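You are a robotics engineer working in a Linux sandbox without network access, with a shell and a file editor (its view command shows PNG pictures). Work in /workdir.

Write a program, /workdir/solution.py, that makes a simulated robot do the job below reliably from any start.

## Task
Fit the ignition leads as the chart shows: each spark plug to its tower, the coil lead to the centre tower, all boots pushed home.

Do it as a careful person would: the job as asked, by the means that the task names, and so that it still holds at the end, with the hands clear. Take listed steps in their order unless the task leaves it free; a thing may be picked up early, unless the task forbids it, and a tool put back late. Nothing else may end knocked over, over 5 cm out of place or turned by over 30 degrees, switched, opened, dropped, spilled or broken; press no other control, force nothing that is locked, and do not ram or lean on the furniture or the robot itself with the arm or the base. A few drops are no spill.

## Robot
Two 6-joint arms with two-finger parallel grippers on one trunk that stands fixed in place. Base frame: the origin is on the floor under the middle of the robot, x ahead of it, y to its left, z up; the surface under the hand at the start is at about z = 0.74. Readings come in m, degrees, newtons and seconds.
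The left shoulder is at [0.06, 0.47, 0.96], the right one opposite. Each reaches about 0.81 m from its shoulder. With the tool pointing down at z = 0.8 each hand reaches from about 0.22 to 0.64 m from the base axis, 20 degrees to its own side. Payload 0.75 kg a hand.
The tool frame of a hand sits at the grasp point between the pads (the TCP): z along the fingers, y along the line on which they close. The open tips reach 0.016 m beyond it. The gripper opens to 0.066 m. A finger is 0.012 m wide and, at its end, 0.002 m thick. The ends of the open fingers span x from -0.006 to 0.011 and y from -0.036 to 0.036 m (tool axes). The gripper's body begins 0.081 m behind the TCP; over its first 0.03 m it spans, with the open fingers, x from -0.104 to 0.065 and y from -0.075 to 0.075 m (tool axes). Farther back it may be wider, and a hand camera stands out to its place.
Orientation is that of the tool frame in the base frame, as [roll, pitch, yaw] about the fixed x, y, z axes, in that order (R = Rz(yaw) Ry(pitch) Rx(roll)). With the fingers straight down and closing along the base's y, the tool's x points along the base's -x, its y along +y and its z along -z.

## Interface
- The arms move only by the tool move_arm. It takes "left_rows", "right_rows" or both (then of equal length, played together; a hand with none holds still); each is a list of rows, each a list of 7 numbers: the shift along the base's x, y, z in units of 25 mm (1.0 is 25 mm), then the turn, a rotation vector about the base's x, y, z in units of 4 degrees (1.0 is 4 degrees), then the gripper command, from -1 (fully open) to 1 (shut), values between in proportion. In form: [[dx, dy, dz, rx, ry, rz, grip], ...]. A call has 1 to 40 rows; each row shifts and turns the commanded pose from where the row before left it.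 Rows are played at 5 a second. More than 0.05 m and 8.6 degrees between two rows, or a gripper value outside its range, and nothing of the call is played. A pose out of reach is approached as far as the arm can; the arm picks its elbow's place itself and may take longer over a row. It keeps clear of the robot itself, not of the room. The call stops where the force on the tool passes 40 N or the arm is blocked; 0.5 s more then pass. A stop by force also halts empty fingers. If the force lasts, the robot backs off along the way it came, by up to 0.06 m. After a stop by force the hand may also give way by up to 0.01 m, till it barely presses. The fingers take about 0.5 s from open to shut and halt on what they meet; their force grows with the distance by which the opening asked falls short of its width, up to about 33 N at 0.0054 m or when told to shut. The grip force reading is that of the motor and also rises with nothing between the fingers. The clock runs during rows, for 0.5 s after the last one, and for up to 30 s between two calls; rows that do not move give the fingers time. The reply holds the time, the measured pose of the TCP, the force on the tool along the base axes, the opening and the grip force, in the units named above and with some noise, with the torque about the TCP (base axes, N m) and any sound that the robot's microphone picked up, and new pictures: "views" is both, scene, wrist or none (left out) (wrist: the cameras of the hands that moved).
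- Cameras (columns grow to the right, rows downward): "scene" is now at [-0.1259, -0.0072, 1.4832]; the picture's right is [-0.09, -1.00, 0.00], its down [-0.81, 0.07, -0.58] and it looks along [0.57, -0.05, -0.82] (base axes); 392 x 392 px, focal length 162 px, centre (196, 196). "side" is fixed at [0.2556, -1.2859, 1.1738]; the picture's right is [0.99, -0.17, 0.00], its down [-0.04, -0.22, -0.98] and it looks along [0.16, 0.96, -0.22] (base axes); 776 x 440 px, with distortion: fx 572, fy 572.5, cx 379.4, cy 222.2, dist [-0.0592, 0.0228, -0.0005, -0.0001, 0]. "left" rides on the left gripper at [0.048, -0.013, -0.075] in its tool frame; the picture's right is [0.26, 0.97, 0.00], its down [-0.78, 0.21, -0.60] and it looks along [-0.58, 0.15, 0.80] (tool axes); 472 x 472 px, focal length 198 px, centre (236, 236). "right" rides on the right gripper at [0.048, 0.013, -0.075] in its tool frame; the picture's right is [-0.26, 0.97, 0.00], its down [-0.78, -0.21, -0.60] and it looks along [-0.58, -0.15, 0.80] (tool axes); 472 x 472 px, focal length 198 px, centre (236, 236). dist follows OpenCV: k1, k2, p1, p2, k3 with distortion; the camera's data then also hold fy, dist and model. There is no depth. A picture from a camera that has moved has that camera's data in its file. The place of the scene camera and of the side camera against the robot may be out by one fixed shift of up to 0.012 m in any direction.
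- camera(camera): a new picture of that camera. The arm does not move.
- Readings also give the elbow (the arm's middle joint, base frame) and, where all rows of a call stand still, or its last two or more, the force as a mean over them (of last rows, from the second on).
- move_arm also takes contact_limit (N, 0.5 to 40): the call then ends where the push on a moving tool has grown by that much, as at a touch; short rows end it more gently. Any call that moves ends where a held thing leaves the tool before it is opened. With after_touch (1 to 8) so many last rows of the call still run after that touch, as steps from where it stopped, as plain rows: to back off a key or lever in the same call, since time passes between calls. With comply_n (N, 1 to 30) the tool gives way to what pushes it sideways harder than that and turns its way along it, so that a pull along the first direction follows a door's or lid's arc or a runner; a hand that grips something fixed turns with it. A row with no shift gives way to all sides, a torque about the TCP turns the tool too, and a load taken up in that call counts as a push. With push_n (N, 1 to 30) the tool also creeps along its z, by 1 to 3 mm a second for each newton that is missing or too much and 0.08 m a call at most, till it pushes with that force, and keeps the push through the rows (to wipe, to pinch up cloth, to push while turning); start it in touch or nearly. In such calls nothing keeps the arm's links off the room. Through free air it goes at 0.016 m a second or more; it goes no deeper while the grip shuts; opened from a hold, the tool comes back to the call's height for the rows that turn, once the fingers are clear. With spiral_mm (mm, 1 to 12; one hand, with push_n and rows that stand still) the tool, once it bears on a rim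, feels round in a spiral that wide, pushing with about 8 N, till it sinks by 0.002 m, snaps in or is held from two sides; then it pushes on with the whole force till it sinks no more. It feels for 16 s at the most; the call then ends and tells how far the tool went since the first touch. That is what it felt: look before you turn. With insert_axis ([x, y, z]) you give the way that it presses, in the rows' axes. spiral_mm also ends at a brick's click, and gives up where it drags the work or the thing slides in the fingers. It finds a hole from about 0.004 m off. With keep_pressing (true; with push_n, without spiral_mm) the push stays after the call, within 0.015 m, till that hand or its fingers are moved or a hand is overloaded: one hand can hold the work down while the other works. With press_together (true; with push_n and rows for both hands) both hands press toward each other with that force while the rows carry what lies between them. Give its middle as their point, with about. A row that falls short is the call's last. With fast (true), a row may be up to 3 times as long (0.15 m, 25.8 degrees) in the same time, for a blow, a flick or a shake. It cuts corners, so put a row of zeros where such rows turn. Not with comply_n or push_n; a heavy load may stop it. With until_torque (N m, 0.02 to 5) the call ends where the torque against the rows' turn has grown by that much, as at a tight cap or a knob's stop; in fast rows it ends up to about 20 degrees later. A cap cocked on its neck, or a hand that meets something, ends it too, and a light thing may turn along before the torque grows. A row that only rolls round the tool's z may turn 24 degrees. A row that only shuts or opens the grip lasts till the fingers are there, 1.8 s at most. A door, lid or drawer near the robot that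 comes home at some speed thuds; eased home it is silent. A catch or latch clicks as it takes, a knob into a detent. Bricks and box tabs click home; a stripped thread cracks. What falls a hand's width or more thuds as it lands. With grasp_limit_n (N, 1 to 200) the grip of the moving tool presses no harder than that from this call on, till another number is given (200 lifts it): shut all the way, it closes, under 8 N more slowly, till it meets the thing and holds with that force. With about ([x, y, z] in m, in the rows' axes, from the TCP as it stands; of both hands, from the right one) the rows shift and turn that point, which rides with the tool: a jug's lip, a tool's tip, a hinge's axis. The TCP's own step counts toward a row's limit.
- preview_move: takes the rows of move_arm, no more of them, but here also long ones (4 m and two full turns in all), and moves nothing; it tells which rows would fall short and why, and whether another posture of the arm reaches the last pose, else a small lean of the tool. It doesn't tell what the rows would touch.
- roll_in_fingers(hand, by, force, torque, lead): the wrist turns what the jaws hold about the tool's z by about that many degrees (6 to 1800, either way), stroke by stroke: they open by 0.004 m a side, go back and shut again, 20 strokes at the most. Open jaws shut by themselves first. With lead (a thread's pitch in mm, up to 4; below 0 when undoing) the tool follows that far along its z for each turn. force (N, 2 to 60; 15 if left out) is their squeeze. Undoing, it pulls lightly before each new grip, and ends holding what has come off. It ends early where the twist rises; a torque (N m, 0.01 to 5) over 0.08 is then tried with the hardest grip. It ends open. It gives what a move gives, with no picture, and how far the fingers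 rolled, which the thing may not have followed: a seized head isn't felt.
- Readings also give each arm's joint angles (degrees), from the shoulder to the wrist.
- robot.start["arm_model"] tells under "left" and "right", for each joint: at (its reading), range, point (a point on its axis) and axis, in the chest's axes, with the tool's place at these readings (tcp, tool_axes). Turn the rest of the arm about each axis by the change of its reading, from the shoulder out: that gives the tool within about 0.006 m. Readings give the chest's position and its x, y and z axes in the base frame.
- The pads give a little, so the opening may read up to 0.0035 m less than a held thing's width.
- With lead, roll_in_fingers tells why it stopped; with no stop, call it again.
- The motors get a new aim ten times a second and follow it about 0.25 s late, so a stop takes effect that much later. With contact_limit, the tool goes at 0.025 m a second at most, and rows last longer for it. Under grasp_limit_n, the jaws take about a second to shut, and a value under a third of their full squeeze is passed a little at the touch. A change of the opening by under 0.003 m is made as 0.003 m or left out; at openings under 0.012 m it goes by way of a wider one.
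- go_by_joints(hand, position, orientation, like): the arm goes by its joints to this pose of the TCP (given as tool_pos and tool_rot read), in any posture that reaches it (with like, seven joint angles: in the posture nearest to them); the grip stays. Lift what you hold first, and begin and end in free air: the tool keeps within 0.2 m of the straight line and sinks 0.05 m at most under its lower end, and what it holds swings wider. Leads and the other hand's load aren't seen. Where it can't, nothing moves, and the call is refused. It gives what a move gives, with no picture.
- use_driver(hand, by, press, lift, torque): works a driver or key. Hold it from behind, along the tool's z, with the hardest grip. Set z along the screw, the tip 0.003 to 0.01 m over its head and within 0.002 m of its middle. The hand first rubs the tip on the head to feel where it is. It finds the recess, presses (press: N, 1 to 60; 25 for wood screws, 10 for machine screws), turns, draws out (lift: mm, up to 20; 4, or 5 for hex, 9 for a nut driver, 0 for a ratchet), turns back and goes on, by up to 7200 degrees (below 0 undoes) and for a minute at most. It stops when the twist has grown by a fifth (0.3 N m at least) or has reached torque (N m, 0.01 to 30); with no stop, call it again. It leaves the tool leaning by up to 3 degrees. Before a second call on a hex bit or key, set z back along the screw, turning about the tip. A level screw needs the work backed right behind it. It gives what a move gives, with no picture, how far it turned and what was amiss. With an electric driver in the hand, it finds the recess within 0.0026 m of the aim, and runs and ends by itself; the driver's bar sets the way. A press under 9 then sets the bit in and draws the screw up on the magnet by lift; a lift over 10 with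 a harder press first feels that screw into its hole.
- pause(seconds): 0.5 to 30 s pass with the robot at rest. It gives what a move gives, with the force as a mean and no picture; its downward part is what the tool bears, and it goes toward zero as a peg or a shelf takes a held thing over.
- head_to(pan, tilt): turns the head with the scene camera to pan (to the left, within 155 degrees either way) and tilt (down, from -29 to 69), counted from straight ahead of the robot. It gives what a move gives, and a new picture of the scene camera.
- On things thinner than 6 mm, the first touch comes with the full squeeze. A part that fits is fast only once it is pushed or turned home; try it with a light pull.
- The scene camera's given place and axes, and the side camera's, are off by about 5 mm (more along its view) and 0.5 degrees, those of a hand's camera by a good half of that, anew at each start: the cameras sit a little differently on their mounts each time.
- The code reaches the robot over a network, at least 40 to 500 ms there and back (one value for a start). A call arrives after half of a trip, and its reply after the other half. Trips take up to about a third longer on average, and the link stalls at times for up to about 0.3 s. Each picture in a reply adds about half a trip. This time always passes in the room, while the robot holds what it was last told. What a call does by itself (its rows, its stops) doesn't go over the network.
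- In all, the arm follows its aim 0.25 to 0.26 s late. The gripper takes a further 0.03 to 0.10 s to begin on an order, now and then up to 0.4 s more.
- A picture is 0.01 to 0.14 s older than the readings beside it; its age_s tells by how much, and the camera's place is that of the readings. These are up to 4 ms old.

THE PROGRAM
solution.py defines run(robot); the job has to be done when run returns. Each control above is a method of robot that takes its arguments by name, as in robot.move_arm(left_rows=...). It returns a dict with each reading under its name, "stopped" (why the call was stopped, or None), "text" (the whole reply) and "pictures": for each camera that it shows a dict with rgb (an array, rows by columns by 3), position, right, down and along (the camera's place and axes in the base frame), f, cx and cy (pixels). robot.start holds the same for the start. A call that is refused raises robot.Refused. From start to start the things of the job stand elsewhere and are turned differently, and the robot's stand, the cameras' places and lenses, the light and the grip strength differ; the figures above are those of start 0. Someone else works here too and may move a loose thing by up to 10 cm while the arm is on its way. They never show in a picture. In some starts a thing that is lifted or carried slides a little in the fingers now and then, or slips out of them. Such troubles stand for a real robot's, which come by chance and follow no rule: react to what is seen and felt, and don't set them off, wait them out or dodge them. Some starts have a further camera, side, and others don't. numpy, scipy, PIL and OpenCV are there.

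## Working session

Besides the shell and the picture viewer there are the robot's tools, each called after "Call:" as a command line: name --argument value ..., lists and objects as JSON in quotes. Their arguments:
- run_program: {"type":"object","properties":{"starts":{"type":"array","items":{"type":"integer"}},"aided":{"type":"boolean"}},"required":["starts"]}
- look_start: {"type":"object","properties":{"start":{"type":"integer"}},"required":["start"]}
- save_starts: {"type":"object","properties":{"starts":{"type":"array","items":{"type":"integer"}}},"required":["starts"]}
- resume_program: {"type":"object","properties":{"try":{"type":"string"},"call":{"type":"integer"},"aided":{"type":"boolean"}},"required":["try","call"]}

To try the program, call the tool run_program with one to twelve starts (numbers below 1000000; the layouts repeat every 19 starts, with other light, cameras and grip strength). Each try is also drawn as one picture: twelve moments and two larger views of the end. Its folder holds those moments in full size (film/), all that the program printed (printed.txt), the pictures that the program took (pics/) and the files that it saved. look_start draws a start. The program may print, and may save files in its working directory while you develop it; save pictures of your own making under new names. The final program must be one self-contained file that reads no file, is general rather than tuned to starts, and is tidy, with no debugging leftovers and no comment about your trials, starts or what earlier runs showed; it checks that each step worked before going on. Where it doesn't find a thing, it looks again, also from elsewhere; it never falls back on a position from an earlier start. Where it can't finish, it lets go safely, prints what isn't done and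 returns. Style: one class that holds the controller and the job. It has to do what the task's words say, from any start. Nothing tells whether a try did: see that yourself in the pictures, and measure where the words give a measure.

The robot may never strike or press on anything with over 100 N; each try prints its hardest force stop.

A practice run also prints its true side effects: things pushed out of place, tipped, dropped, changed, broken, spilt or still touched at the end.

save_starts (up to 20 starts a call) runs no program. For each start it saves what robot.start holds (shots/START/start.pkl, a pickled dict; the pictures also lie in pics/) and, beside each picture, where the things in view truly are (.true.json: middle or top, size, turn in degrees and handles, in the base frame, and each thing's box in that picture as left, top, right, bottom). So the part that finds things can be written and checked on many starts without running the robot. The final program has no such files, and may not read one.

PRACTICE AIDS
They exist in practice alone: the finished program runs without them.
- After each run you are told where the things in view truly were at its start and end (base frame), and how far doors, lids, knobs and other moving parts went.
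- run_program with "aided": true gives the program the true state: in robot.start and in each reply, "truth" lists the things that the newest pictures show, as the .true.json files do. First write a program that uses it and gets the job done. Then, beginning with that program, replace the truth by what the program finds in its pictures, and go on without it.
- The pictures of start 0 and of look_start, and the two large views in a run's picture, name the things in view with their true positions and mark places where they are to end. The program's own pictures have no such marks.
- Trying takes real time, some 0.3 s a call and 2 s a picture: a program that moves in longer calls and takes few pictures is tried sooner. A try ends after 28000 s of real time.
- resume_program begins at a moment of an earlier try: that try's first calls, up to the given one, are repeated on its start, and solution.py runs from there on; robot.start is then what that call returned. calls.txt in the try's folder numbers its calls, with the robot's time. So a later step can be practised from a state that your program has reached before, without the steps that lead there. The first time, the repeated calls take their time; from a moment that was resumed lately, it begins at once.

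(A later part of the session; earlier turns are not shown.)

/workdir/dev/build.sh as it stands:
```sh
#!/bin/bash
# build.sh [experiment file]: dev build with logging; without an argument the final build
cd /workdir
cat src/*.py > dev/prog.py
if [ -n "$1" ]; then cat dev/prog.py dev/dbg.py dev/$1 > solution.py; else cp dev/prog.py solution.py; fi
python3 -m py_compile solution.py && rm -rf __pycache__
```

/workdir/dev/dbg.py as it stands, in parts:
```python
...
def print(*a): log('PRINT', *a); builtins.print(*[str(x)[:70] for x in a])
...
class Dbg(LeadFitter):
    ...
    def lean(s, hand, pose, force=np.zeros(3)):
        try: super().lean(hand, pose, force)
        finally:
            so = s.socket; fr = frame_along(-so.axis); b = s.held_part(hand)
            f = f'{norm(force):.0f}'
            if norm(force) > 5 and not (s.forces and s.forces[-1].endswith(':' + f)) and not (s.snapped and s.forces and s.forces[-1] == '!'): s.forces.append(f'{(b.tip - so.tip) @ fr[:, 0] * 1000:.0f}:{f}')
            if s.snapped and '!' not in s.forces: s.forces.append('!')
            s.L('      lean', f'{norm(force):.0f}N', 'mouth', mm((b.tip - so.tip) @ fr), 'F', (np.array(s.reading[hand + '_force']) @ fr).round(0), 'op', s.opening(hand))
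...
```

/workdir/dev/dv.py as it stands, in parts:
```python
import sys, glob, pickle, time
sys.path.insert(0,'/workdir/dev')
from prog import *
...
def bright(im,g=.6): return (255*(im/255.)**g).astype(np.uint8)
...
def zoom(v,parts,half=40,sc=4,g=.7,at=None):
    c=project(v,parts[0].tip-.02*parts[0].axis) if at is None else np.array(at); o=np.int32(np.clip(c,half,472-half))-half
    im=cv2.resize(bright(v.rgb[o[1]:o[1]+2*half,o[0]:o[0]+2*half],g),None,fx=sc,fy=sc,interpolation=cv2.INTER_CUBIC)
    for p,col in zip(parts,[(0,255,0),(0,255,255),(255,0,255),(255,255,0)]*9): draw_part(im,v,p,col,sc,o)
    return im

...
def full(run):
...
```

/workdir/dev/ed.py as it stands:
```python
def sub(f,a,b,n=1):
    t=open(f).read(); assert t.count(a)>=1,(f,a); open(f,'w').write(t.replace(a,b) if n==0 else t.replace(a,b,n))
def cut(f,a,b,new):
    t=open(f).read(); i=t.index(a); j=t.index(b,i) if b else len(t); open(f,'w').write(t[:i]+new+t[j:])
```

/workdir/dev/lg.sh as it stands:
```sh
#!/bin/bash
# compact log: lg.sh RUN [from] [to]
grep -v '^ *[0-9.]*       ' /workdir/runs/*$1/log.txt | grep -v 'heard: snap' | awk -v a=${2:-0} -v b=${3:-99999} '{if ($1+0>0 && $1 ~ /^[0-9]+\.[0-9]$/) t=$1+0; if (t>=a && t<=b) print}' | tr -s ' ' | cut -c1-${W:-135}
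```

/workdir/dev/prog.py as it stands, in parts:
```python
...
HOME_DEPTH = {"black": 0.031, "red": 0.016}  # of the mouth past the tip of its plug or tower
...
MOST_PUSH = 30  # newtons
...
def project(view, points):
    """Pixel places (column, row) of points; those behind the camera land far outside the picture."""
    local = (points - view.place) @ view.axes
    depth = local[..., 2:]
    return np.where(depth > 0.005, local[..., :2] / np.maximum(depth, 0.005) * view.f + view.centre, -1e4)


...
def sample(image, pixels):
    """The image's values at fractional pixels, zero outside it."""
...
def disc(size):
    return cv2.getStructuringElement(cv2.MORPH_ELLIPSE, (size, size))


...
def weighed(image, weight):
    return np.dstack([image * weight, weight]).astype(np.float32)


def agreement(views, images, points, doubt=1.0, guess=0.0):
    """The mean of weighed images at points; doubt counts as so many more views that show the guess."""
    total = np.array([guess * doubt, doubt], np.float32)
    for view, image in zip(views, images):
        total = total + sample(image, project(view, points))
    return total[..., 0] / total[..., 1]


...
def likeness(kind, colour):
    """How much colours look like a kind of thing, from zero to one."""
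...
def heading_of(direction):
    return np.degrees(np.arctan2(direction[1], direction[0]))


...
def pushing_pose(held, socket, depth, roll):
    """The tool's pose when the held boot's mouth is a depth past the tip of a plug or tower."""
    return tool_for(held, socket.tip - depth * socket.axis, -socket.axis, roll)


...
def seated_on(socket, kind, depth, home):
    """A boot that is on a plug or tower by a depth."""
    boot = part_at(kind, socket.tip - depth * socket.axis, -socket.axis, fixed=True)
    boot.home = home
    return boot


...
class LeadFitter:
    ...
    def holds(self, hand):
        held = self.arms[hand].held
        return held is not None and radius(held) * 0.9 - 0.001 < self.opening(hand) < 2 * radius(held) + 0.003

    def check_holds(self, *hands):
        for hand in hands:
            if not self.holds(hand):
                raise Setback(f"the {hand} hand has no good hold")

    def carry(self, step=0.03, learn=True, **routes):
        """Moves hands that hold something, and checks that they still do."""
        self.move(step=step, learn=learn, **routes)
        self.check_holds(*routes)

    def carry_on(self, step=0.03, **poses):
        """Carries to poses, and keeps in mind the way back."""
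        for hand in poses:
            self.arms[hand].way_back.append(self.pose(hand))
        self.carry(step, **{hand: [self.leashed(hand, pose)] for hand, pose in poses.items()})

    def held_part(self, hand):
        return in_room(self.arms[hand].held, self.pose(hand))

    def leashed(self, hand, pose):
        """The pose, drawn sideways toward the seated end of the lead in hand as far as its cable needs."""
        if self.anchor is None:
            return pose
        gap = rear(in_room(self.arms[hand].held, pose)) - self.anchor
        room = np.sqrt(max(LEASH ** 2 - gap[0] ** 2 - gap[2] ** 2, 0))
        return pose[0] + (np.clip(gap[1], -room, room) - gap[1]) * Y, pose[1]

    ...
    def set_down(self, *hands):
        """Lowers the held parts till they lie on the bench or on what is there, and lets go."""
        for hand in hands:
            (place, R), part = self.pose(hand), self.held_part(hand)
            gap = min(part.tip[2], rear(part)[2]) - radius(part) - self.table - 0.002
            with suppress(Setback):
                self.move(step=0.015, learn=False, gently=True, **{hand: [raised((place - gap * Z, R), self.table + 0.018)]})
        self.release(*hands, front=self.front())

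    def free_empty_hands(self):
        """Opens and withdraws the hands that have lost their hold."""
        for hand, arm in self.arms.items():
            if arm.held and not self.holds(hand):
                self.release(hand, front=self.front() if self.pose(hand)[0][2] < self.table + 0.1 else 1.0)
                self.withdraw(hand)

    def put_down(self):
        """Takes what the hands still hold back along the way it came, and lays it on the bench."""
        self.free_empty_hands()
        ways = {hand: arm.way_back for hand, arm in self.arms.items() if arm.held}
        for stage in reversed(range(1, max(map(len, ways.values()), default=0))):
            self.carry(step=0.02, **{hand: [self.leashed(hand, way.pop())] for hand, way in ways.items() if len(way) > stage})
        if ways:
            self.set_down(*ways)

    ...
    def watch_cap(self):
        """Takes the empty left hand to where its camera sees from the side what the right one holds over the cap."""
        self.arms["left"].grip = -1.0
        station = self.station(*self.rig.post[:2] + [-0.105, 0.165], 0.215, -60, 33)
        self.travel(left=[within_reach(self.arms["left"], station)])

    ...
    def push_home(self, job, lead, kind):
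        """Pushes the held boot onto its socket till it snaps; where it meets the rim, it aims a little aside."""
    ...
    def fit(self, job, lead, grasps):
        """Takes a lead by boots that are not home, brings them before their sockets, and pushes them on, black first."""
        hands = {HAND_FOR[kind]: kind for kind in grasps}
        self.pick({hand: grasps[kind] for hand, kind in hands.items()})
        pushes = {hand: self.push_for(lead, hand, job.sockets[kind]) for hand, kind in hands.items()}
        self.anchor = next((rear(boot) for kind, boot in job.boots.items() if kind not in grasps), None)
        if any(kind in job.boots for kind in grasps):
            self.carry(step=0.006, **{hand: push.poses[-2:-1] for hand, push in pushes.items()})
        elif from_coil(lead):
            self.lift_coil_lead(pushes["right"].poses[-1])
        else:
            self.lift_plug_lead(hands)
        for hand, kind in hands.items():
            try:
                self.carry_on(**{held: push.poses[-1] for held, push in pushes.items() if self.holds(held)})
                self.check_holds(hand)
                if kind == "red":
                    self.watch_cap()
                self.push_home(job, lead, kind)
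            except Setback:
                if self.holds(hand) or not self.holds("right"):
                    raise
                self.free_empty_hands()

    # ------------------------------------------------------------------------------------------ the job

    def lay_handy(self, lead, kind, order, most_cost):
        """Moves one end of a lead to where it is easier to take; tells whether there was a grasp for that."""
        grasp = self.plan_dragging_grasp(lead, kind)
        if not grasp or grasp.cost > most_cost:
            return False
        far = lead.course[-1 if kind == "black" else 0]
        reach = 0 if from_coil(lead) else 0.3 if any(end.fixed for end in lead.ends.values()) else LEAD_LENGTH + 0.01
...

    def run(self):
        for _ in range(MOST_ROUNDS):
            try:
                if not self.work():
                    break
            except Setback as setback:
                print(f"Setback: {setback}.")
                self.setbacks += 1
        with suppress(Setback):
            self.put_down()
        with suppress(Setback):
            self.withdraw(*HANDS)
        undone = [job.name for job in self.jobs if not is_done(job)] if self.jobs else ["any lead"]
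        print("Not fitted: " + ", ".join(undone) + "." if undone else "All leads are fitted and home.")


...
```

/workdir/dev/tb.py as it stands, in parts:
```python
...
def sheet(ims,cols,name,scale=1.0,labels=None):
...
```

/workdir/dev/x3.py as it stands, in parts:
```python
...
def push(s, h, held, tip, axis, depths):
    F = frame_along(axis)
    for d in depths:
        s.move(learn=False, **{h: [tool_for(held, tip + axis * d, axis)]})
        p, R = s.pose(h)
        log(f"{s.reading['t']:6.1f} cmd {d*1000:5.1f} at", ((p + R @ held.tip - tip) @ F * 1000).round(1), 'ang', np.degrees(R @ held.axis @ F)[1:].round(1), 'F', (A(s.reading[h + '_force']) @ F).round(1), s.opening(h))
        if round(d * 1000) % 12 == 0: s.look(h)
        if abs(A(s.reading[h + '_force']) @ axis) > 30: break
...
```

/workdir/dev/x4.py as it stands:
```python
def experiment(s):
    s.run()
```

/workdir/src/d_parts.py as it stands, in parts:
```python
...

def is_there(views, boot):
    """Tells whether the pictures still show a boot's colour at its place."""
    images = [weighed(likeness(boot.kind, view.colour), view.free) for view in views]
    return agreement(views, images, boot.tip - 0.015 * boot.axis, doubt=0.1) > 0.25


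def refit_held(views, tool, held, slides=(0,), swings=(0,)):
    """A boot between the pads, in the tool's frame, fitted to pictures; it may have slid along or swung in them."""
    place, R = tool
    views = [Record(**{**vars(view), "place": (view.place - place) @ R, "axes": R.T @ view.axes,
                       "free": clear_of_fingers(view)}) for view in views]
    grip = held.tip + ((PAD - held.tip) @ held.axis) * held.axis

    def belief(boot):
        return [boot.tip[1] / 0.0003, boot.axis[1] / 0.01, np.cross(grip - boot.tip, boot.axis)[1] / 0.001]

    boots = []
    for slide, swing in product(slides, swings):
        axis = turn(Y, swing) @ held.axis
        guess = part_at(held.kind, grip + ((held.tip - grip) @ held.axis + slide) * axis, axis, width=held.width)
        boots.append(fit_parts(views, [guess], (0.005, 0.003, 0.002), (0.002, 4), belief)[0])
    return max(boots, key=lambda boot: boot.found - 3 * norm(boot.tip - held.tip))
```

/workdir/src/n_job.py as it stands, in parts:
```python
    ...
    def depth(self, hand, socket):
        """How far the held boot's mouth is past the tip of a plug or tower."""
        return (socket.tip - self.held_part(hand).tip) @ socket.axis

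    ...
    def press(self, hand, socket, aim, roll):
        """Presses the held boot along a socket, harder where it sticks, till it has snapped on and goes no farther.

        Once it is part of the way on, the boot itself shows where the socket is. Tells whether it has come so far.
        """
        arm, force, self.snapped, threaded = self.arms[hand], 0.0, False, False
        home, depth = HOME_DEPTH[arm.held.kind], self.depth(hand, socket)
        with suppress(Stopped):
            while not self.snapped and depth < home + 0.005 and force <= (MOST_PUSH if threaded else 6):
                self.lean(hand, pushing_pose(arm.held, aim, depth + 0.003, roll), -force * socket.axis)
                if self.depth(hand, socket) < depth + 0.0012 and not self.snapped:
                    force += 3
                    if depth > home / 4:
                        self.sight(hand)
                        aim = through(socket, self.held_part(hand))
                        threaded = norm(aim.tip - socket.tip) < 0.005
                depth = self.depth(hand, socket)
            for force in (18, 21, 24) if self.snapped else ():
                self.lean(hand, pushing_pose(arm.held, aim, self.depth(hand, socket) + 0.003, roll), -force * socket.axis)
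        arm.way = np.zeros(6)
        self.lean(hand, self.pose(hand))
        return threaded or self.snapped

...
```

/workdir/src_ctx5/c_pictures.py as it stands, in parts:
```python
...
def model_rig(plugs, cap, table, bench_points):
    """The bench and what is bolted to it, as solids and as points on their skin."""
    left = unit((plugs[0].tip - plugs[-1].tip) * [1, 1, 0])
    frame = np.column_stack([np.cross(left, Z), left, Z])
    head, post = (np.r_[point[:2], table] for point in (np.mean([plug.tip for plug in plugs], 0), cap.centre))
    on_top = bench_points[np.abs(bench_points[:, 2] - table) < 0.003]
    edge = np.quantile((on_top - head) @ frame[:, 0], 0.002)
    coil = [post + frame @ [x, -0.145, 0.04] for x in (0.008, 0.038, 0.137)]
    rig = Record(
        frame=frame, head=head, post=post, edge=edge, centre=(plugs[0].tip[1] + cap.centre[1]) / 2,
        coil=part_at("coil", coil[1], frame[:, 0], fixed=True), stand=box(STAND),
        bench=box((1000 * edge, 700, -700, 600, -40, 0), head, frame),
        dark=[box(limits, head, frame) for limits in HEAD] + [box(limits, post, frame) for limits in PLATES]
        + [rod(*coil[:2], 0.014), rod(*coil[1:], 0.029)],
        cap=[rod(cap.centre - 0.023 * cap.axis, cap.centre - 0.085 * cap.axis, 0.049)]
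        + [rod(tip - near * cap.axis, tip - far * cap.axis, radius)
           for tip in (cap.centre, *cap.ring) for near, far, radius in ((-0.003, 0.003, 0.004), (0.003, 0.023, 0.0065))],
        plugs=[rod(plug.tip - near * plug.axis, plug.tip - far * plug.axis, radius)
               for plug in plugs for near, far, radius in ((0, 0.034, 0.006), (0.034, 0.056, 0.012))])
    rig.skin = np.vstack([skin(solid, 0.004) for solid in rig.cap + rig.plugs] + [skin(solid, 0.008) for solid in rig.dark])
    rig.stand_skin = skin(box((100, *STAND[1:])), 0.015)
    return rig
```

```bash
cd /workdir && python3 - <<'EOF'
import sys; sys.path.insert(0,'/workdir/dev')
from ed import *
f='src/n_job.py'
sub(f,'''        for hand in poses:
            self.arms[hand].way_back.append(self.pose(hand))
        self.carry(step, **{hand: [self.leashed(hand, pose)] for hand, pose in poses.items()})
''','''        self.carry(step, **{hand: [self.leashed(hand, pose)] for hand, pose in poses.items()})
        for hand, pose in poses.items():
            self.arms[hand].way_back.append(pose)
''')
sub(f,'reversed(range(1, max(map(len, ways.values()), default=0)))','reversed(range(max(map(len, ways.values()), default=0)))')
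cut(f,'''        for hand, kind in hands.items():
            try:''','''    # ------------------------------------------------------------------------------------------ the job''','''        with suppress(Setback):
            self.carry_on(**{hand: push.poses[-1] for hand, push in pushes.items()})
        for hand, kind in hands.items():
            try:
                self.free_empty_hands()
                self.check_holds(hand)
                self.carry(**{hand: pushes[hand].poses[-1:]})
                if kind == "red":
                    self.watch_cap()
                self.push_home(job, lead, kind)
            except Setback as setback:
                if self.holds(hand):
                    raise
                self.report(setback)

''')
sub(f,'''                print(f"Setback: {setback}.")
                self.setbacks += 1
''','''                self.report(setback)
''')
sub(f,'''    def run(self):
''','''    def report(self, setback):
        print(f"Setback: {setback}")
        self.setbacks += 1

    def run(self):
''')
EOF
dev/build.sh x4.py; cat > dev/names.py <<'EOF'
import ast,sys,builtins,re
src=open('/workdir/dev/prog.py').read(); T=ast.parse(src)
defined=set(dir(builtins))
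for n in ast.walk(T):
    if isinstance(n,(ast.FunctionDef,ast.ClassDef)): defined.add(n.name)
    if isinstance(n,ast.Name) and isinstance(n.ctx,ast.Store): defined.add(n.id)
    if isinstance(n,ast.arg): defined.add(n.arg)
    if isinstance(n,ast.alias): defined.add((n.asname or n.name).split('.')[0])
    if isinstance(n,ast.ExceptHandler) and n.name: defined.add(n.name)
print('undefined',{n.id for n in ast.walk(T) if isinstance(n,ast.Name) and n.id not in defined})
names=[n.name for n in ast.walk(T) if isinstance(n,ast.FunctionDef)]+[t.id for n in T.body if isinstance(n,ast.Assign) for t in ast.walk(n) if isinstance(t,ast.Name) and isinstance(t.ctx,ast.Store)]+[(a.asname or a.name) for n in T.body if isinstance(n,(ast.Import,ast.ImportFrom)) for a in n.names]
print('unused',[n for n in names if len(re.findall(r'\b'+n+r'\b',src))<2])
attrs=set(re.findall(r'self\.(\w+)',src)); print('no attr',[a for a in attrs if not re.search(r'def '+a+r'\b|self\.'+a+r'\b[\w., ]*=',src)])
print('long',[i+1 for i,l in enumerate(src.split('\n')) if len(l)>120])
EOF
python3 dev/names.py
```

```text
undefined set()
unused ['__init__']
no attr []
long [428, 431, 939, 1003, 1012, 1219, 1296, 1361, 1447, 1462, 1502, 1556, 1597, 1634, 1645]
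```

Call:
run_program --starts '[5,2,4]' --aided true

```text
start 5: the program ran to its end; ended at 921 s after 638 calls; force stops 1, the hardest at 40 N; side effects: none; picture: runs/016_start5/film.png
truly, at the start (base frame, m): plug lead middle [0.318, 0.085, 0.745]; plug boot middle [0.326, 0.355, 0.749], turned -2.0 degrees; tower boot middle [0.31, -0.177, 0.75], turned 178.0 degrees; plug lead middle [0.355, -0.017, 0.745]; plug boot middle [0.358, 0.253, 0.749], turned -1.0 degrees; tower boot middle [0.351, -0.279, 0.75], turned 179.0 degrees; plug lead middle [0.434, 0.059, 0.747]; plug boot middle [0.448, 0.322, 0.749], turned 7.0 degrees; tower boot middle [0.339, -0.179, 0.751], turned 153.0 degrees; plug lead middle [0.456, -0.034, 0.745]; plug boot middle [0.42, 0.234, 0.75], turned -162.0 degrees; tower boot middle [0.473, -0.295, 0.751], turned 17.0 degrees; coil lead middle [0.423, -0.4, 0.753]; tower boot middle [0.32, -0.364, 0.75], turned 96.0 degrees
truly, at the end (base frame, m): plug lead middle [0.371, -0.159, 0.911]; plug boot middle [0.457, -0.06, 0.817], turned -106.0 degrees; tower boot middle [0.518, -0.243, 0.882], turned -151.0 degrees; plug lead middle [0.369, -0.096, 0.893]; plug boot middle [0.457, 0.03, 0.817], turned -115.0 degrees; tower boot middle [0.518, -0.197, 0.882], turned 154.0 degrees; plug lead middle [0.402, -0.005, 0.836]; plug boot middle [0.457, 0.21, 0.817], turned -130.0 degrees; tower boot middle [0.484, -0.197, 0.849], turned 127.0 degrees; plug lead middle [0.377, -0.063, 0.867]; plug boot middle [0.457, 0.12, 0.817], turned 41.0 degrees; tower boot middle [0.484, -0.243, 0.849], turned -43.0 degrees; coil lead middle [0.447, -0.296, 0.837]; tower boot middle [0.501, -0.22, 0.866],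 turned 150.0 degrees
Setback: a black boot is no longer where it was seen
All leads are fitted and home.

start 2: the program ran to its end; ended at 1672 s after 905 calls; force stops 1, the hardest at 40 N; side effects: none; picture: runs/016_start2/film.png
truly, at the start (base frame, m): plug lead middle [0.311, 0.043, 0.745]; plug boot middle [0.305, 0.313, 0.749], turned 1.0 degrees; tower boot middle [0.317, -0.219, 0.75], turned -179.0 degrees; plug lead middle [0.354, -0.013, 0.745]; plug boot middle [0.354, 0.257, 0.749], turned 0.0 degrees; tower boot middle [0.354, -0.275, 0.75], turned 180.0 degrees; plug lead middle [0.357, 0.133, 0.746]; plug boot middle [0.364, 0.391, 0.749], turned 14.0 degrees; tower boot middle [0.244, -0.091, 0.732], turned 102.0 degrees; plug lead middle [0.46, -0.038, 0.745]; plug boot middle [0.416, 0.229, 0.749], turned 11.0 degrees; tower boot middle [0.505, -0.295, 0.75], turned -167.0 degrees; coil lead middle [0.45, -0.416, 0.754]; tower boot middle [0.359, -0.386, 0.75], turned 88.0 degrees
truly, at the end (base frame, m): plug lead middle [0.37, -0.16, 0.908]; plug boot middle [0.457, -0.06, 0.817], turned -111.0 degrees; tower boot middle [0.518, -0.243, 0.882], turned -151.0 degrees; plug lead middle [0.371, -0.098, 0.892]; plug boot middle [0.457, 0.03, 0.817], turned -116.0 degrees; tower boot middle [0.518, -0.197, 0.882], turned -152.0 degrees; plug lead middle [0.375, -0.065, 0.863]; plug boot middle [0.457, 0.12, 0.817], turned -136.0 degrees; tower boot middle [0.483, -0.243, 0.85], turned -150.0 degrees; plug lead middle [0.4, 0.004, 0.845]; plug boot middle [0.457, 0.21, 0.817], turned 100.0 degrees; tower boot middle [0.484, -0.196, 0.849], turned -82.0 degrees; coil lead middle [0.446, -0.297, 0.836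]; tower boot middle [0.5, -0.221, 0.866], turned 159.0 degrees
Setback: something bars the way of the right hand
Setback: something bars the way of the right hand
Setback: something bars the way of the right hand
Setback: something bars the way of the right hand
Setback: nothing that is seen can be taken for the coil lead
Setback: nothing that is seen can be taken for the coil lead
Setback: nothing that is seen can be taken for the coil lead
Setback: nothing that is seen can be taken for the coil lead
Setback: nothing that is seen can be taken for the coil lead
Setback: nothing that is seen can be taken for the coil lead
Setback: nothing that is seen can be taken for the coil lead
Setback: nothing that is seen can be taken for the coil lead
Setback: nothing that is seen can be taken for the coil lead
Setback: nothing that is seen can be taken for the coil lead
Setback: nothing that is seen can be taken for the coil lead
Not fitted: the coil lead.

start 4: the program ran to its end; ended at 1213 s after 808 calls; force stops 0; side effects: none; picture: runs/016_start4/film.png
truly, at the start (base frame, m): plug lead middle [0.408, 0.13, 0.747]; plug boot middle [0.357, 0.395, 0.749], turned 9.0 degrees; tower boot middle [0.456, -0.127, 0.751], turned -178.0 degrees; plug lead middle [0.354, -0.013, 0.745]; plug boot middle [0.354, 0.257, 0.749], turned 0.0 degrees; tower boot middle [0.354, -0.275, 0.75], turned 180.0 degrees; plug lead middle [0.399, 0.095, 0.75]; plug boot middle [0.435, 0.362, 0.749], turned 172.0 degrees; tower boot middle [0.39, -0.167, 0.75], turned 180.0 degrees; plug lead middle [0.428, 0.005, 0.745]; plug boot middle [0.45, 0.273, 0.749], turned -3.0 degrees; tower boot middle [0.4, -0.255, 0.75], turned 178.0 degrees; coil lead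 middle [0.44, -0.405, 0.753]; tower boot middle [0.354, -0.363, 0.75], turned 89.0 degrees
truly, at the end (base frame, m): plug lead middle [0.374, -0.062, 0.863]; plug boot middle [0.457, 0.12, 0.817], turned -135.0 degrees; tower boot middle [0.484, -0.243, 0.849], turned 134.0 degrees; plug lead middle [0.37, -0.159, 0.909]; plug boot middle [0.457, -0.06, 0.817], turned -111.0 degrees; tower boot middle [0.518, -0.243, 0.882], turned -147.0 degrees; plug lead middle [0.431, 0.003, 0.833]; plug boot middle [0.456, 0.21, 0.817], turned 99.0 degrees; tower boot middle [0.484, -0.196, 0.849], turned -74.0 degrees; plug lead middle [0.371, -0.099, 0.892]; plug boot middle [0.457, 0.03, 0.817], turned -116.0 degrees; tower boot middle [0.518, -0.197, 0.882], turned -168.0 degrees; coil lead middle [0.446, -0.295, 0.835]; tower boot middle [0.5, -0.221, 0.866], turned 154.0 degrees
Setback: a hand fell short of its aim
Setback: nothing that is seen can be taken for the coil lead
Setback: nothing that is seen can be taken for the coil lead
Setback: nothing that is seen can be taken for the coil lead
Setback: nothing that is seen can be taken for the coil lead
Setback: nothing that is seen can be taken for the coil lead
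Setback: nothing that is seen can be taken for the coil lead
Setback: nothing that is seen can be taken for the coil lead
Setback: nothing that is seen can be taken for the coil lead
Setback: nothing that is seen can be taken for the coil lead
Setback: nothing that is seen can be taken for the coil lead
Setback: nothing that is seen can be taken for the coil lead
Not fitted: the coil lead.
```

```bash
cd /workdir && W=130 dev/lg.sh 016_start2 | grep -v "plan \|held " | head -90
```

```text
 77.0 STOCK 0 cpu 12s views 24 - 35
 77.0 DRAG b[414 234 748]h101e-0s0.95 -> [332 198 749]
 77.0 PICK left b[414 234 748]h101e-0s0.95 cost 1.7 slant 105 head -79 roll 0 front 0.413
 142.4 STOCK 1 cpu 11s views 38 - 49
 142.4 DRAG r[527 -299 750]h-72e1s0.94 -> [385 -332 750]
 142.4 PICK right c[456 -141 748]h-64e-4s0.00 cost 5.4 slant 75 head -65 roll 16 front 0.439
 215.2 STOCK 2 cpu 10s views 52 - 63
 215.2 FIT the lead of plug 1
 215.2 PICK left b[338 205 749]h103e-0s0.93 cost 2.9 slant 56 head 91 roll -0 front 0.340
 215.2 PICK right r[401 -336 750]h-88e3s0.92 cost 0.2 slant 50 head -88 roll 0 front 0.400
 262.0 TUG 462 -> 484 [ 3. -8. -3.] [-1. 3. -3.]
 272.1 PUSH black
 273.6 SIGHT l [-0.8 13.8] slant 59 moved [4.8 -2.0] f0.37 true [2 0 -1] tilt -1
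 311.2 PRESS left from -6 to 34.3 on True snapped True 24:6 25:9 26:12 27:15 30:18 !
 321.9 PUSH red
 323.4 SIGHT r [2.3 9.8] slant 52 moved [2.6 0.3] f0.61 true [-0 2 1] tilt -3
 356.7 PRESS right from -5 to 17.0 on True snapped True 11:6 13:9 13:12 13:15 16:18 !
 385.2 STOCK 3 cpu 12s views 91 - 102
 385.2 DRAG r[239 -96 731]h-130e-19s0.95 -> [384 -141 750]
 385.2 PICK right r[239 -96 731]h-130e-19s0.95 cost 1.7 slant 60 head 52 roll 8 front 0.258
 413.6 [reply] stopped in row 1 (right hand): the force on the tool changed by as much as was asked; the commanded pose now lies o
PRINT Setback: something bars the way of the right hand
 439.6 STOCK 4 cpu 11s views 105 - 116
 439.6 DRAG r[239 -96 731]h-129e-17s0.95 -> [384 -141 750]
 439.6 PICK right r[239 -96 731]h-129e-17s0.95 cost 2.3 slant 60 head 55 roll 15 front 0.265
 465.4 [reply] stopped in row 1 (right hand): the force on the tool changed by as much as was asked; the commanded pose now lies o
PRINT Setback: something bars the way of the right hand
 491.7 STOCK 5 cpu 12s views 119 - 130
 491.7 DRAG r[238 -97 731]h-130e-17s0.95 -> [384 -141 750]
 491.7 PICK right r[238 -97 731]h-130e-17s0.95 cost 3.1 slant 60 head 55 roll 15 front 0.264
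 517.8 [reply] stopped in row 2 (right hand): the force on the tool changed by as much as was asked; the commanded pose now lies o
PRINT Setback: something bars the way of the right hand
 543.9 STOCK 6 cpu 12s views 133 - 144
 543.9 DRAG r[239 -97 731]h-130e-18s0.95 -> [379 -141 750]
 543.9 PICK right r[239 -97 731]h-130e-18s0.95 cost 3.7 slant 60 head 53 roll 8 front 0.259
 571.5 [reply] stopped in row 1 (right hand): the force on the tool changed by as much as was asked; the commanded pose now lies o
PRINT Setback: something bars the way of the right hand
 597.5 STOCK 7 cpu 11s views 147 - 158
 597.5 DRAG r[239 -96 731]h-130e-17s0.95 -> [379 -141 750]
 597.5 PICK right c[273 -55 747]h-129e-8s0.00 cost 3.9 slant 85 head 51 roll 0 front 0.273
 663.5 STOCK 8 cpu 11s views 161 - 172
 663.5 FIT the lead of plug 2
 663.5 PICK left b[362 399 748]h102e0s0.94 cost 0.5 slant 60 head 102 roll 0 front 0.301
 663.5 PICK right r[375 -142 750]h-92e-0s0.95 cost 1.9 slant 60 head -92 roll 0 front 0.301
 709.6 TUG 457 -> 489 [ 4. -6. -3.] [ 5. 10. -2.]
 719.6 PUSH black
 721.1 SIGHT l [6.5 7.4] slant 52 moved [-2.9 4.3] f0.52 true [4 1 0] tilt 8
 747.6 [reply] stopped in row 1 (left hand): the force on the tool passed its limit at 40 N (the readings are from after the stop)
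 748.6 PRESS left from -6 to 32.5 on True snapped True 20:6 25:9 28:12 !
 759.6 PUSH red
 761.0 SIGHT r [-1.6 8.7] slant 51 moved [3.8 1.9] f0.77 true [-1 5 0] tilt 5
 797.1 PRESS right from -6 to 21.8 on True snapped True 15:6 15:9 15:12 16:15 16:18 17:21 19:24 !
 825.6 STOCK 9 cpu 12s views 203 - 214
 825.6 FIT the lead of plug 3
 825.6 PICK left b[360 266 749]h85e1s0.94 cost 1.6 slant 75 head 85 roll -8 front 0.256
 825.6 PICK right r[353 -280 750]h-89e-1s0.95 cost 1.5 slant 50 head -89 roll 0 front 0.256
 873.6 TUG 462 -> 488 [ 2. -6. -4.] [ 2. 8. -2.]
 883.1 PUSH black
 884.6 SIGHT l [4.7 8.7] slant 75 moved [0.5 0.2] f0.73 true [3 -0 -1] tilt 0
 917.8 PRESS left from -6 to 29.6 on True snapped True 22:6 22:9 23:12 26:15 29:18 !
 929.2 PUSH red
 930.7 SIGHT r [2.2 9.8] slant 51 moved [2.1 -0.1] f0.62 true [2 2 0] tilt -0
 956.9 PRESS right from -6 to 17.1 on True snapped True 13:6 13:9 16:12 !
 985.9 STOCK 10 cpu 13s views 237 - 248
 985.9 FIT the coil lead
 985.9 PICK right r[352 -386 750]h178e-0s0.97 cost 0.5 slant 55 head 178 roll 0 front 0.391
1037.7 PUSH red
1039.1 SIGHT r [1.6 9.2] slant 53 moved [2.4 1.4] f0.72 true [1 2 0] tilt 4
1078.0 PRESS right from -6 to 18.8 on True snapped True 15:6 14:9 15:12 16:15 16:18 17:21 19:24 19:18 !
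1107.1 STOCK 11 cpu 14s views 272 - 283
1107.1 FIT the lead of plug 4
1107.1 PICK left b[304 320 748]h90e-0s0.91 cost 1.4 slant 55 head 90 roll 0 front 0.245
1107.1 PICK right r[315 -226 750]h-89e-0s0.93 cost 1.4 slant 55 head -89 roll 0 front 0.245
1155.9 TUG 455 -> 490 [ 3. -7. -4.] [ 1. 10. -3.]
1165.6 PUSH black
1167.1 SIGHT l [4.5 8.7] slant 56 moved [-0.7 0.1] f0.40 true [3 -0 -1] tilt -1
1198.5 PRESS left from -6 to 30.2 on True snapped True 13:6 22:9 22:12 24:15 28:18 !
1210.4 PUSH red
1211.9 SIGHT r [2.8 8.5] slant 53 moved [1.3 0.7] f0.67 true [2 2 0] tilt 2
1239.8 PRESS right from -6 to 16.2 on True snapped True 11:6 12:9 16:12 !
1268.2 STOCK 12 cpu 12s views 305 - 316
PRINT Setback: nothing that is seen can be taken for the coil lead
1302.7 STOCK 13 cpu 13s views 317 - 328
PRINT Setback: nothing that is seen can be taken for the coil lead
1338.3 STOCK 14 cpu 13s views 329 - 340
PRINT Setback: nothing that is seen can be taken for the coil lead
1374.5 STOCK 15 cpu 13s views 341 - 352
PRINT Setback: nothing that is seen can be taken for the coil lead
1410.3 STOCK 16 cpu 13s views 353 - 364
PRINT Setback: nothing that is seen can be taken for the coil lead
```

```bash
cd /workdir && W=130 dev/lg.sh 016_start4 | grep -v "plan \|held \|PUSH" | head -70; grep -h "reply" runs/016_start5/log.txt | grep -v snap | cut -c1-250
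```

```text
 63.5 STOCK 0 cpu 11s views 24 - 35
 63.5 FIT the lead of plug 1
 63.5 PICK left b[435 372 748]h82e-0s0.96 cost 0.7 slant 60 head 82 roll 0 front 0.430
 63.5 PICK right r[396 -169 751]h-90e3s0.95 cost 2.7 slant 55 head -90 roll 8 front 0.389
 104.1 TUG 459 -> 485 [ 2. -3. -4.] [ 6. 9. -4.]
 114.2 SIGHT l [4.2 7.7] slant 55 moved [-2.9 1.5] f0.58 true [4 -3 -1] tilt 4
 140.8 PRESS left from -6 to 31.5 on True snapped True 18:6 23:9 24:12 25:15 !
 151.3 SIGHT r [-1.2 12.8] slant 54 moved [6.4 0.6] f0.71 true [-7 -1 -7] tilt 3
 175.8 PRESS right from -6 to 16.6 on True snapped True 11:6 12:9 12:12 12:15 17:18 !
 199.4 STOCK 1 cpu 11s views 61 - 72
 199.4 FIT the lead of plug 2
 199.4 PICK left b[354 404 748]h100e1s0.92 cost 0.8 slant 60 head 100 roll 0 front 0.304
 199.4 PICK right r[462 -129 751]h-83e-2s0.91 cost 4.5 slant 75 head -84 roll 16 front 0.304
 241.0 TUG 471 -> 489 [ 5. -5. -3.] [1. 8. 0.]
 251.0 SIGHT l [4.9 8.8] slant 60 moved [-1.3 -1.7] f0.50 true [-1 -3 -2] tilt 1
 272.7 PRESS left from -6 to 32.0 on True snapped True 16:6 26:9 27:12 !
 283.0 SIGHT r [2.1 11.1] slant 81 moved [0.7 -2.7] f0.76 true [-7 -4 -6] tilt 3
 308.1 PRESS right from -6 to 17.0 on True snapped True 10:6 11:9 13:12 14:15 17:18 !
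 332.9 STOCK 2 cpu 11s views 96 - 107
 332.9 DRAG b[449 282 748]h89e-0s0.95 -> [320 271 750]
 332.9 PICK left b[449 282 748]h89e-0s0.95 cost 1.5 slant 120 head 89 roll 0 front 0.283
 397.8 STOCK 3 cpu 11s views 110 - 121
 397.8 DRAG r[433 -261 751]h-88e1s0.96 -> [324 -273 751]
 397.8 PICK right r[433 -261 751]h-88e1s0.96 cost 0.8 slant 120 head -88 roll 0 front 0.288
 459.9 STOCK 4 cpu 10s views 124 - 135
 459.9 FIT the lead of plug 3
 459.9 PICK left b[324 268 749]h103e-1s0.88 cost 6.1 slant 75 head 103 roll -8 front 0.265
 459.9 PICK right r[325 -271 751]h-92e-1s0.93 cost 1.0 slant 55 head -92 roll 0 front 0.265
 502.4 TUG 460 -> 489 [ 0. -7. 2.] [2. 6. 1.]
 511.8 SIGHT l [2.4 9.9] slant 79 moved [1.1 -2.4] f0.62 true [-1 -3 -2] tilt -4
 542.3 PRESS left from -6 to 30.7 on True snapped True 18:6 22:9 23:12 24:15 24:18 27:21 !
 553.3 SIGHT r [3.4 8.7] slant 55 moved [0.5 1.1] f0.70 true [-4 -4 -6] tilt 1
 574.6 PRESS right from -7 to 18.9 on True snapped True 13:6 15:9 18:12 !
 598.4 STOCK 5 cpu 10s views 160 - 171
 598.4 FIT the coil lead
 598.4 PICK right r[358 -360 751]h180e-0s0.97 cost 0.6 slant 55 head 180 roll 0 front 0.397
 643.2 SIGHT r [2.2 7.3] slant 49 moved [1.3 1.3] f0.70 true [-4 -1 -8] tilt 5
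 667.8 PRESS right from -7 to 19.4 on True snapped True 14:6 15:9 15:12 16:15 19:18 !
 692.1 STOCK 6 cpu 11s views 189 - 200
 692.1 FIT the lead of plug 4
 692.1 PICK left b[356 266 749]h89e0s0.94 cost 3.1 slant 70 head 89 roll -8 front 0.245
 692.1 PICK right r[363 -278 750]h-80e-9s0.94 cost 1.1 slant 65 head -80 roll 0 front 0.245
 711.4 [reply] None ["left hand out of reach, approached as far as the arm can: row 33 (row 33: the arm would meet the robot's bod
PRINT Setback: a hand fell short of its aim
 734.2 STOCK 7 cpu 10s views 203 - 214
 734.2 FIT the lead of plug 4
 734.2 PICK left b[356 266 749]h89e-0s0.94 cost 3.2 slant 55 head 89 roll 0 front 0.245
 734.2 PICK right r[362 -278 751]h-88e-1s0.94 cost 1.4 slant 55 head -88 roll 0 front 0.245
 776.7 TUG 473 -> 486 [ 3. -11. -2.] [ 4. 7. -3.]
 786.1 SIGHT l [4.7 12.0] slant 57 moved [-1.9 -1.7] f0.60 true [-1 -3 -4] tilt 1
 813.1 PRESS left from -6 to 31.0 on True snapped True 22:6 23:9 23:12 24:15 25:18 30:21 !
 824.2 SIGHT r [2.4 9.2] slant 53 moved [0.2 0.8] f0.69 true [-4 -5 -7] tilt 2
 849.6 PRESS right from -6 to 15.0 on True snapped True 9:6 10:9 11:12 11:15 13:18 !
 873.3 STOCK 8 cpu 11s views 243 - 254
PRINT Setback: nothing that is seen can be taken for the coil lead
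 903.2 STOCK 9 cpu 11s views 255 - 266
PRINT Setback: nothing that is seen can be taken for the coil lead
 932.2 STOCK 10 cpu 12s views 267 - 278
PRINT Setback: nothing that is seen can be taken for the coil lead
 962.7 STOCK 11 cpu 11s views 279 - 290
PRINT Setback: nothing that is seen can be taken for the coil lead
 992.1 STOCK 12 cpu 11s views 291 - 302
PRINT Setback: nothing that is seen can be taken for the coil lead
1021.6 STOCK 13 cpu 11s views 303 - 314
PRINT Setback: nothing that is seen can be taken for the coil lead
1051.5 STOCK 14 cpu 11s views 315 - 326
PRINT Setback: nothing that is seen can be taken for the coil lead
1080.7 STOCK 15 cpu 12s views 327 - 338
PRINT Setback: nothing that is seen can be taken for the coil lead
1111.0 STOCK 16 cpu 11s views 339 - 350
 245.7    [reply] stopped in row 2 (left hand): the force on the tool changed by as much as was asked; the commanded pose now lies on the row's line, as far along as the tool got ["stopped in row 2 (left hand): the force on the tool changed by as muc
 732.6    [reply] stopped in row 1 (right hand): the force on the tool passed its limit at 40 N (the readings are from after the stop); the commanded pose is now the measured one ['stopped in row 1 (right hand): the force on the tool passed its limit
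```

```bash
cd /workdir && awk '$1>=385 && $1<=416' runs/016_start2/log.txt | tr -s ' ' | cut -c1-140 | head -24; echo; awk '$1>=738 && $1<=750' runs/016_start2/log.txt | tr -s ' ' | cut -c1-120 | head -20; echo;  awk '$1>=724 && $1<=735' runs/016_start5/log.txt | tr -s ' ' | cut -c1-120 | head -20
```

```text
 385.2 STOCK 3 cpu 12s views 91 - 102
 385.2 plan b[363 397 748]h104e0s0.93 0.5
 385.2 plan r[239 -96 731]h-130e-19s0.95 None
 385.2 plan drag r[239 -96 731]h-130e-19s0.95 (np.float64(1.7), 'r[239 -96 731]h-130e-19s0.95') 0s
 385.2 DRAG r[239 -96 731]h-130e-19s0.95 -> [384 -141 750]
 385.2 PICK right r[239 -96 731]h-130e-19s0.95 cost 1.7 slant 60 head 52 roll 8 front 0.258
 407.6 pick r at [259 -80 779] err [0.3 0.8 -0.6] [ 0.6 -0.3 -0.5] F [-3. -4. 0.] op 0.034
 408.6 pick r at [257 -82 772] err [0.7 -0.4 -0.2] [-0.3 0. 0.1] F [1. 1. 1.] op 0.034
 409.6 pick r at [255 -83 765] err [0.6 -0.5 0.6] [-0.3 0.1 -0.2] F [1. 1. 2.] op 0.034
 410.9 pick r at [252 -84 754] err [-0.7 -0.4 -0.8] [0.4 0.2 0.3] F [1. 1. 3.] op 0.034
 412.0 pick r at [251 -84 752] err [0.8 0.5 5.8] [ 0.2 -0.1 -0.4] F [ 0. -2. 16.] op 0.0338
 413.6 [reply] stopped in row 1 (right hand): the force on the tool changed by as much as was asked; the commanded pose now lies on the row'

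 738.8 lean 6N mouth [23.6 0.1 0.3] F [-22. 12. 1.] op 0.0169
 739.9 sight l [4.1 9.5] slant 61 moved [0.7 -0.2] f0.46 true [0 0 1] tilt -2
 741.0 lean 9N mouth [25.4 -0.0 0.4] F [-23. 9. -0.] op 0.0169
 742.0 sight l [4.1 9.9] slant 61 moved [0.2 0.1] f0.54 true [1 0 1] tilt -1
 743.3 lean 12N mouth [28.4 -0.0 0.2] F [-24. 9. -0.] op 0.0169
 744.3 [reply] None ['heard: snap']
 744.3 lean 12N mouth [30.6 0.1 0.3] F [-24. 9. 0.] op 0.0169
 745.3 lean 18N mouth [32.1 0.2 -0.3] F [-33. 10. 1.] op 0.0169
 746.4 lean 21N mouth [32.8 0.1 -0.5] F [-38. 11. -1.] op 0.0169
 747.6 [reply] stopped in row 1 (left hand): the force on the tool passed its limit at 40 N (the readings are from after
 747.6 lean 24N mouth [32.4 0.2 -0.6] F [-3. 2. 0.] op 0.0169
 748.6 lean 0N mouth [32.5 0.3 -0.6] F [-2. 2. -1.] op 0.0169
 748.6 PRESS left from -6 to 32.5 on True snapped True 20:6 25:9 28:12 !

 724.8 sight r [5.8 8.8] slant 60 moved [-0.2 0.1] f0.58 true [1 -0 -4] tilt -1
 725.9 lean 6N mouth [11.6 -0.5 0.1] F [-15. -5. -1.] op 0.0191
 726.7 sight r [5.7 9.1] slant 60 moved [0.2 0.4] f0.62 true [-0 -1 -4] tilt -0
 727.8 lean 9N mouth [13.0 -0.0 -0.1] F [-17. -4. -1.] op 0.0191
 728.6 sight r [5.6 9.1] slant 60 moved [0.1 -0.2] f0.52 true [1 -1 -3] tilt -1
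 729.7 [reply] None ['heard: snap']
 729.7 lean 12N mouth [16.4 -0.3 -0.1] F [-23. -5. -4.] op 0.0191
 730.6 lean 18N mouth [16.5 -0.4 -0.0] F [-29. -5. -2.] op 0.0191
 731.4 lean 21N mouth [16.8 -0.3 0.0] F [-36. -6. -5.] op 0.0191
 732.6 [reply] stopped in row 1 (right hand): the force on the tool passed its limit at 40 N (the readings are from afte
 732.6 lean 24N mouth [16.3 -0.2 -0.3] F [-6. -3. 4.] op 0.0191
 733.5 lean 0N mouth [16.1 -0.2 -0.2] F [-2. -2. 4.] op 0.0191
 733.5 PRESS right from -6 to 16.1 on True snapped True 12:6 13:9 16:12 !
```

```bash
cd /workdir && cat > dev/t.py <<'EOF'
from dv import *
for run in ('016_start2','016_start4','016_start5'):
    s,V=full(run); print(run)
    for k in sorted({0,len(s.stocks)//3, {'016_start2':11,'016_start4':6,'016_start5':len(s.stocks)-2}[run], len(s.stocks)-1}):
        views=[V[n] for n in s.stocks[k][0]]; out=[]
        for job in s.jobs:
            for kind,so in job.sockets.items():
                b=seated_on(so,kind,HOME_DEPTH[kind],True); p=b.tip-0.015*b.axis
                a=agreement(views,[weighed(likeness(kind,v.colour),v.free) for v in views],p,doubt=.1)
                c=agreement(views,[weighed(likeness(kind,v.colour),v.free*(1-cv2.dilate(likeness('cable',v.colour),disc(3)))) for v in views],p,doubt=.1)
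                out.append(f'{kind[0]}{a:.2f}/{c:.2f}')
        print(k,*out)
s,V=full('016_start2'); so=s.jobs[3].sockets['red']; ims=[]
for k in (10,12):
    for n in s.stocks[k][0]:
        v=V[n]; c=project(v,so.tip)
        if sample(v.free,c)>.5:
            im=zoom(v,[],half=22,sc=4,at=c); o=np.int32(np.clip(c,22,450))-22; cv2.circle(im,tuple(np.int32((c-o+.5)*4)),3,(0,255,0),-1); ims.append(im)
sheet(ims,7,'a')
EOF
cd dev && python3 t.py
```

```text
016_start2
0 b0.00/0.00 r0.00/0.00 b0.00/0.00 r0.00/0.00 b0.00/0.00 r0.00/0.00 r0.00/0.00 b0.00/0.00 r0.00/0.00
8 b0.73/0.92 r0.79/0.97 b0.14/0.14 r0.00/0.00 b0.01/0.01 r0.00/0.00 r0.00/0.00 b0.00/0.00 r0.00/0.00
11 b0.73/0.97 r0.94/0.96 b0.65/0.95 r0.64/0.95 b0.49/0.95 r0.94/0.94 r0.49/0.95 b0.00/0.00 r0.00/0.00
23 b0.78/0.98 r0.76/0.94 b0.73/0.97 r0.66/0.95 b0.76/0.97 r0.95/0.95 r0.37/0.79 b0.65/0.95 r0.97/0.97
016_start4
0 b0.00/0.00 r0.00/0.00 b0.00/0.00 r0.00/0.00 b0.00/0.00 r0.00/0.00 r0.00/0.00 b0.00/0.00 r0.00/0.00
6 b0.98/0.98 r0.78/0.98 b0.73/0.97 r0.86/0.87 b0.49/0.95 r0.94/0.96 r0.73/0.96 b0.00/0.00 r0.00/0.00
19 b0.98/0.98 r0.78/0.98 b0.73/0.92 r0.80/0.92 b0.90/0.97 r0.98/0.98 r0.64/0.95 b0.65/0.89 r0.97/0.97
016_start5
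0 b0.00/0.00 r0.00/0.00 b0.00/0.00 r0.00/0.00 b0.00/0.00 r0.00/0.00 r0.00/0.00 b0.00/0.00 r0.00/0.00
3 b0.97/0.98 r0.78/0.98 b0.00/0.00 r0.00/0.00 b0.00/0.00 r0.00/0.00 r0.00/0.00 b0.00/0.00 r0.00/0.00
7 b0.78/0.98 r0.86/0.96 b0.87/0.87 r0.56/0.76 b0.59/0.97 r0.93/0.96 r0.70/0.97 b0.00/0.00 r0.00/0.00
8 b0.78/0.98 r0.95/0.97 b0.90/0.90 r0.54/0.87 b0.59/0.97 r0.98/0.98 r0.31/0.80 b0.65/0.95 r0.97/0.97Traceback (most recent call last):
  File "/workdir/dev/t.py", line 17, in <module>
    if sample(v.free,c)>.5:
       ~~~~~~^^^^^^^^^^
  File "/workdir/dev/prog.py", line 240, in sample
    return values.reshape(-1, *image.shape[2:])[:len(flat)].reshape(*np.shape(pixels)[:-1], *image.shape[2:])
           ~~~~~~~~~~~~~~~~~~~~~~~~~~~~~~~~~~~~~~~~~~~~~~~~~~~~~~~~^^^^^^^^^^^^^^^^^^^^^^^^^^^^^^^^^^^^^^^^^^
TypeError: reshape() takes exactly 1 argument (0 given)
```

```bash
cd /workdir && cat > dev/t.py <<'EOF'
from dv import *
ims=[]
for run in ('016_start2','016_start4','016_start5'):
    s,V=full(run); r=s.rig; print(run, r.head, r.edge, r.head[0]+r.edge, heading_of(r.frame[:,0]))
s,V=full('016_start2'); r=s.rig
E=r.head+np.array([(r.edge,y,0) for y in np.arange(-.6,.5,.01)])@r.frame.T
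for n in (100,102,103,104):
    v=V[n]; im=bright(v.rgb,.7).copy()
    for u in project(v,E):
        if abs(u).max()<1000: cv2.circle(im,tuple(np.int32(u)),1,(0,255,0),-1)
    ims.append(im)
sheet(ims,2,'a')
EOF
cd dev && python3 t.py
```

```text
016_start2 [0.4529 0.0741 0.7398] -0.18026266205785044 0.2726094033523634 0.2705819987396061
016_start4 [0.4558 0.0792 0.7406] -0.17764595162471858 0.2781766674240299 0.9421093110041985
016_start5 [0.4554 0.075  0.7424] -0.1772740901387818 0.27813699468767783 0.15667929696688007
```

View /workdir/v/a.png

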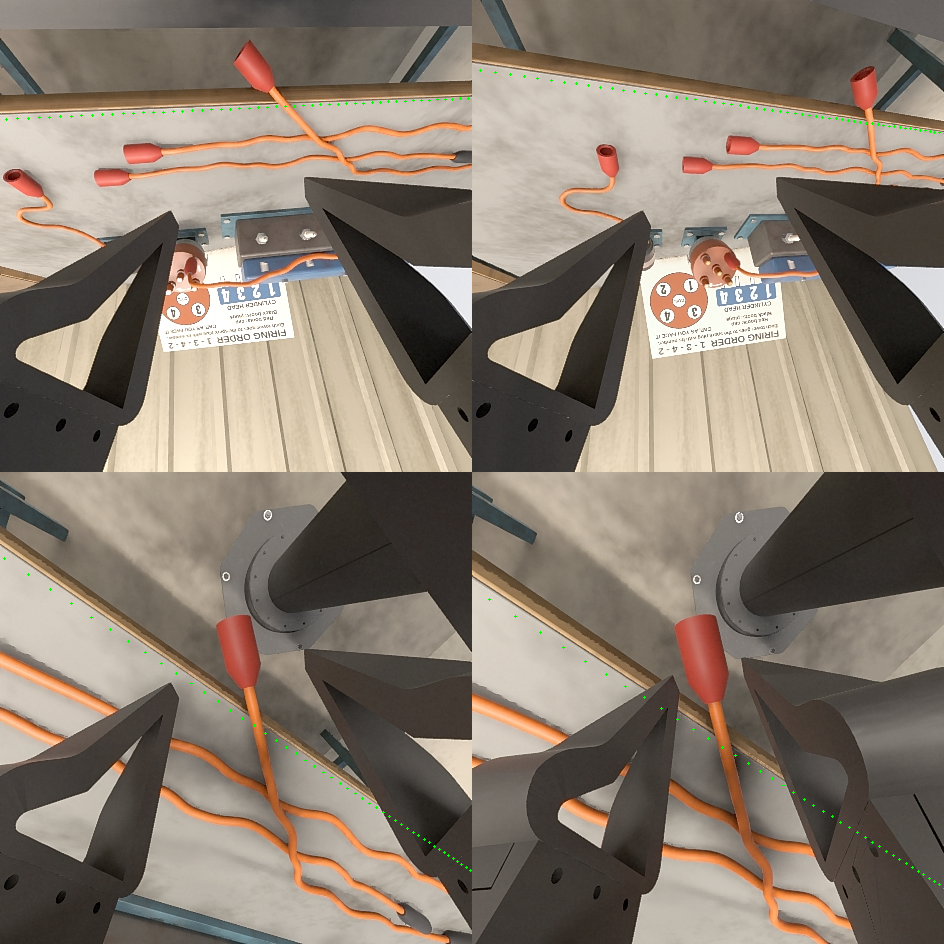

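```bash
cd /workdir && python3 - <<'EOF'
import sys; sys.path.insert(0,'/workdir/dev')
from ed import *
f='src/d_parts.py'
cut(f,'def is_there(','def refit_held(','''def is_there(views, boot):
    """Tells whether the pictures still show a boot's colour at its place, where no cable hides it."""
    images = [weighed(likeness(boot.kind, view.colour), view.free * (1 - cv2.dilate(cable, disc(3))))
              for view in views for cable in [likeness("cable", view.colour)]]
    return agreement(views, images, boot.tip - 0.015 * boot.axis, doubt=0.1, guess=1) > 0.4


''')
f='src/c_pictures.py'
sub(f,'''    rig.stand_skin =''','''    rig.skin = np.vstack([rig.skin, head + np.outer(np.arange(-0.7, 0.6, 0.004), left) + frame @ [edge - 0.007, 0, -0.008]])
    rig.stand_skin =''')
f='src/n_job.py'
sub(f,'''                self.lean(hand, pushing_pose(arm.held, aim, self.depth(hand, socket) + 0.003, roll), -force * socket.axis)
''','''                self.lean(hand, pushing_pose(arm.held, aim, self.depth(hand, socket) + 0.003, roll), -force * socket.axis)
                if socket.axis @ self.reading[hand + "_force"] > MOST_PUSH:
                    break
''')
EOF
dev/build.sh x4.py
```

```text
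(no output)
```

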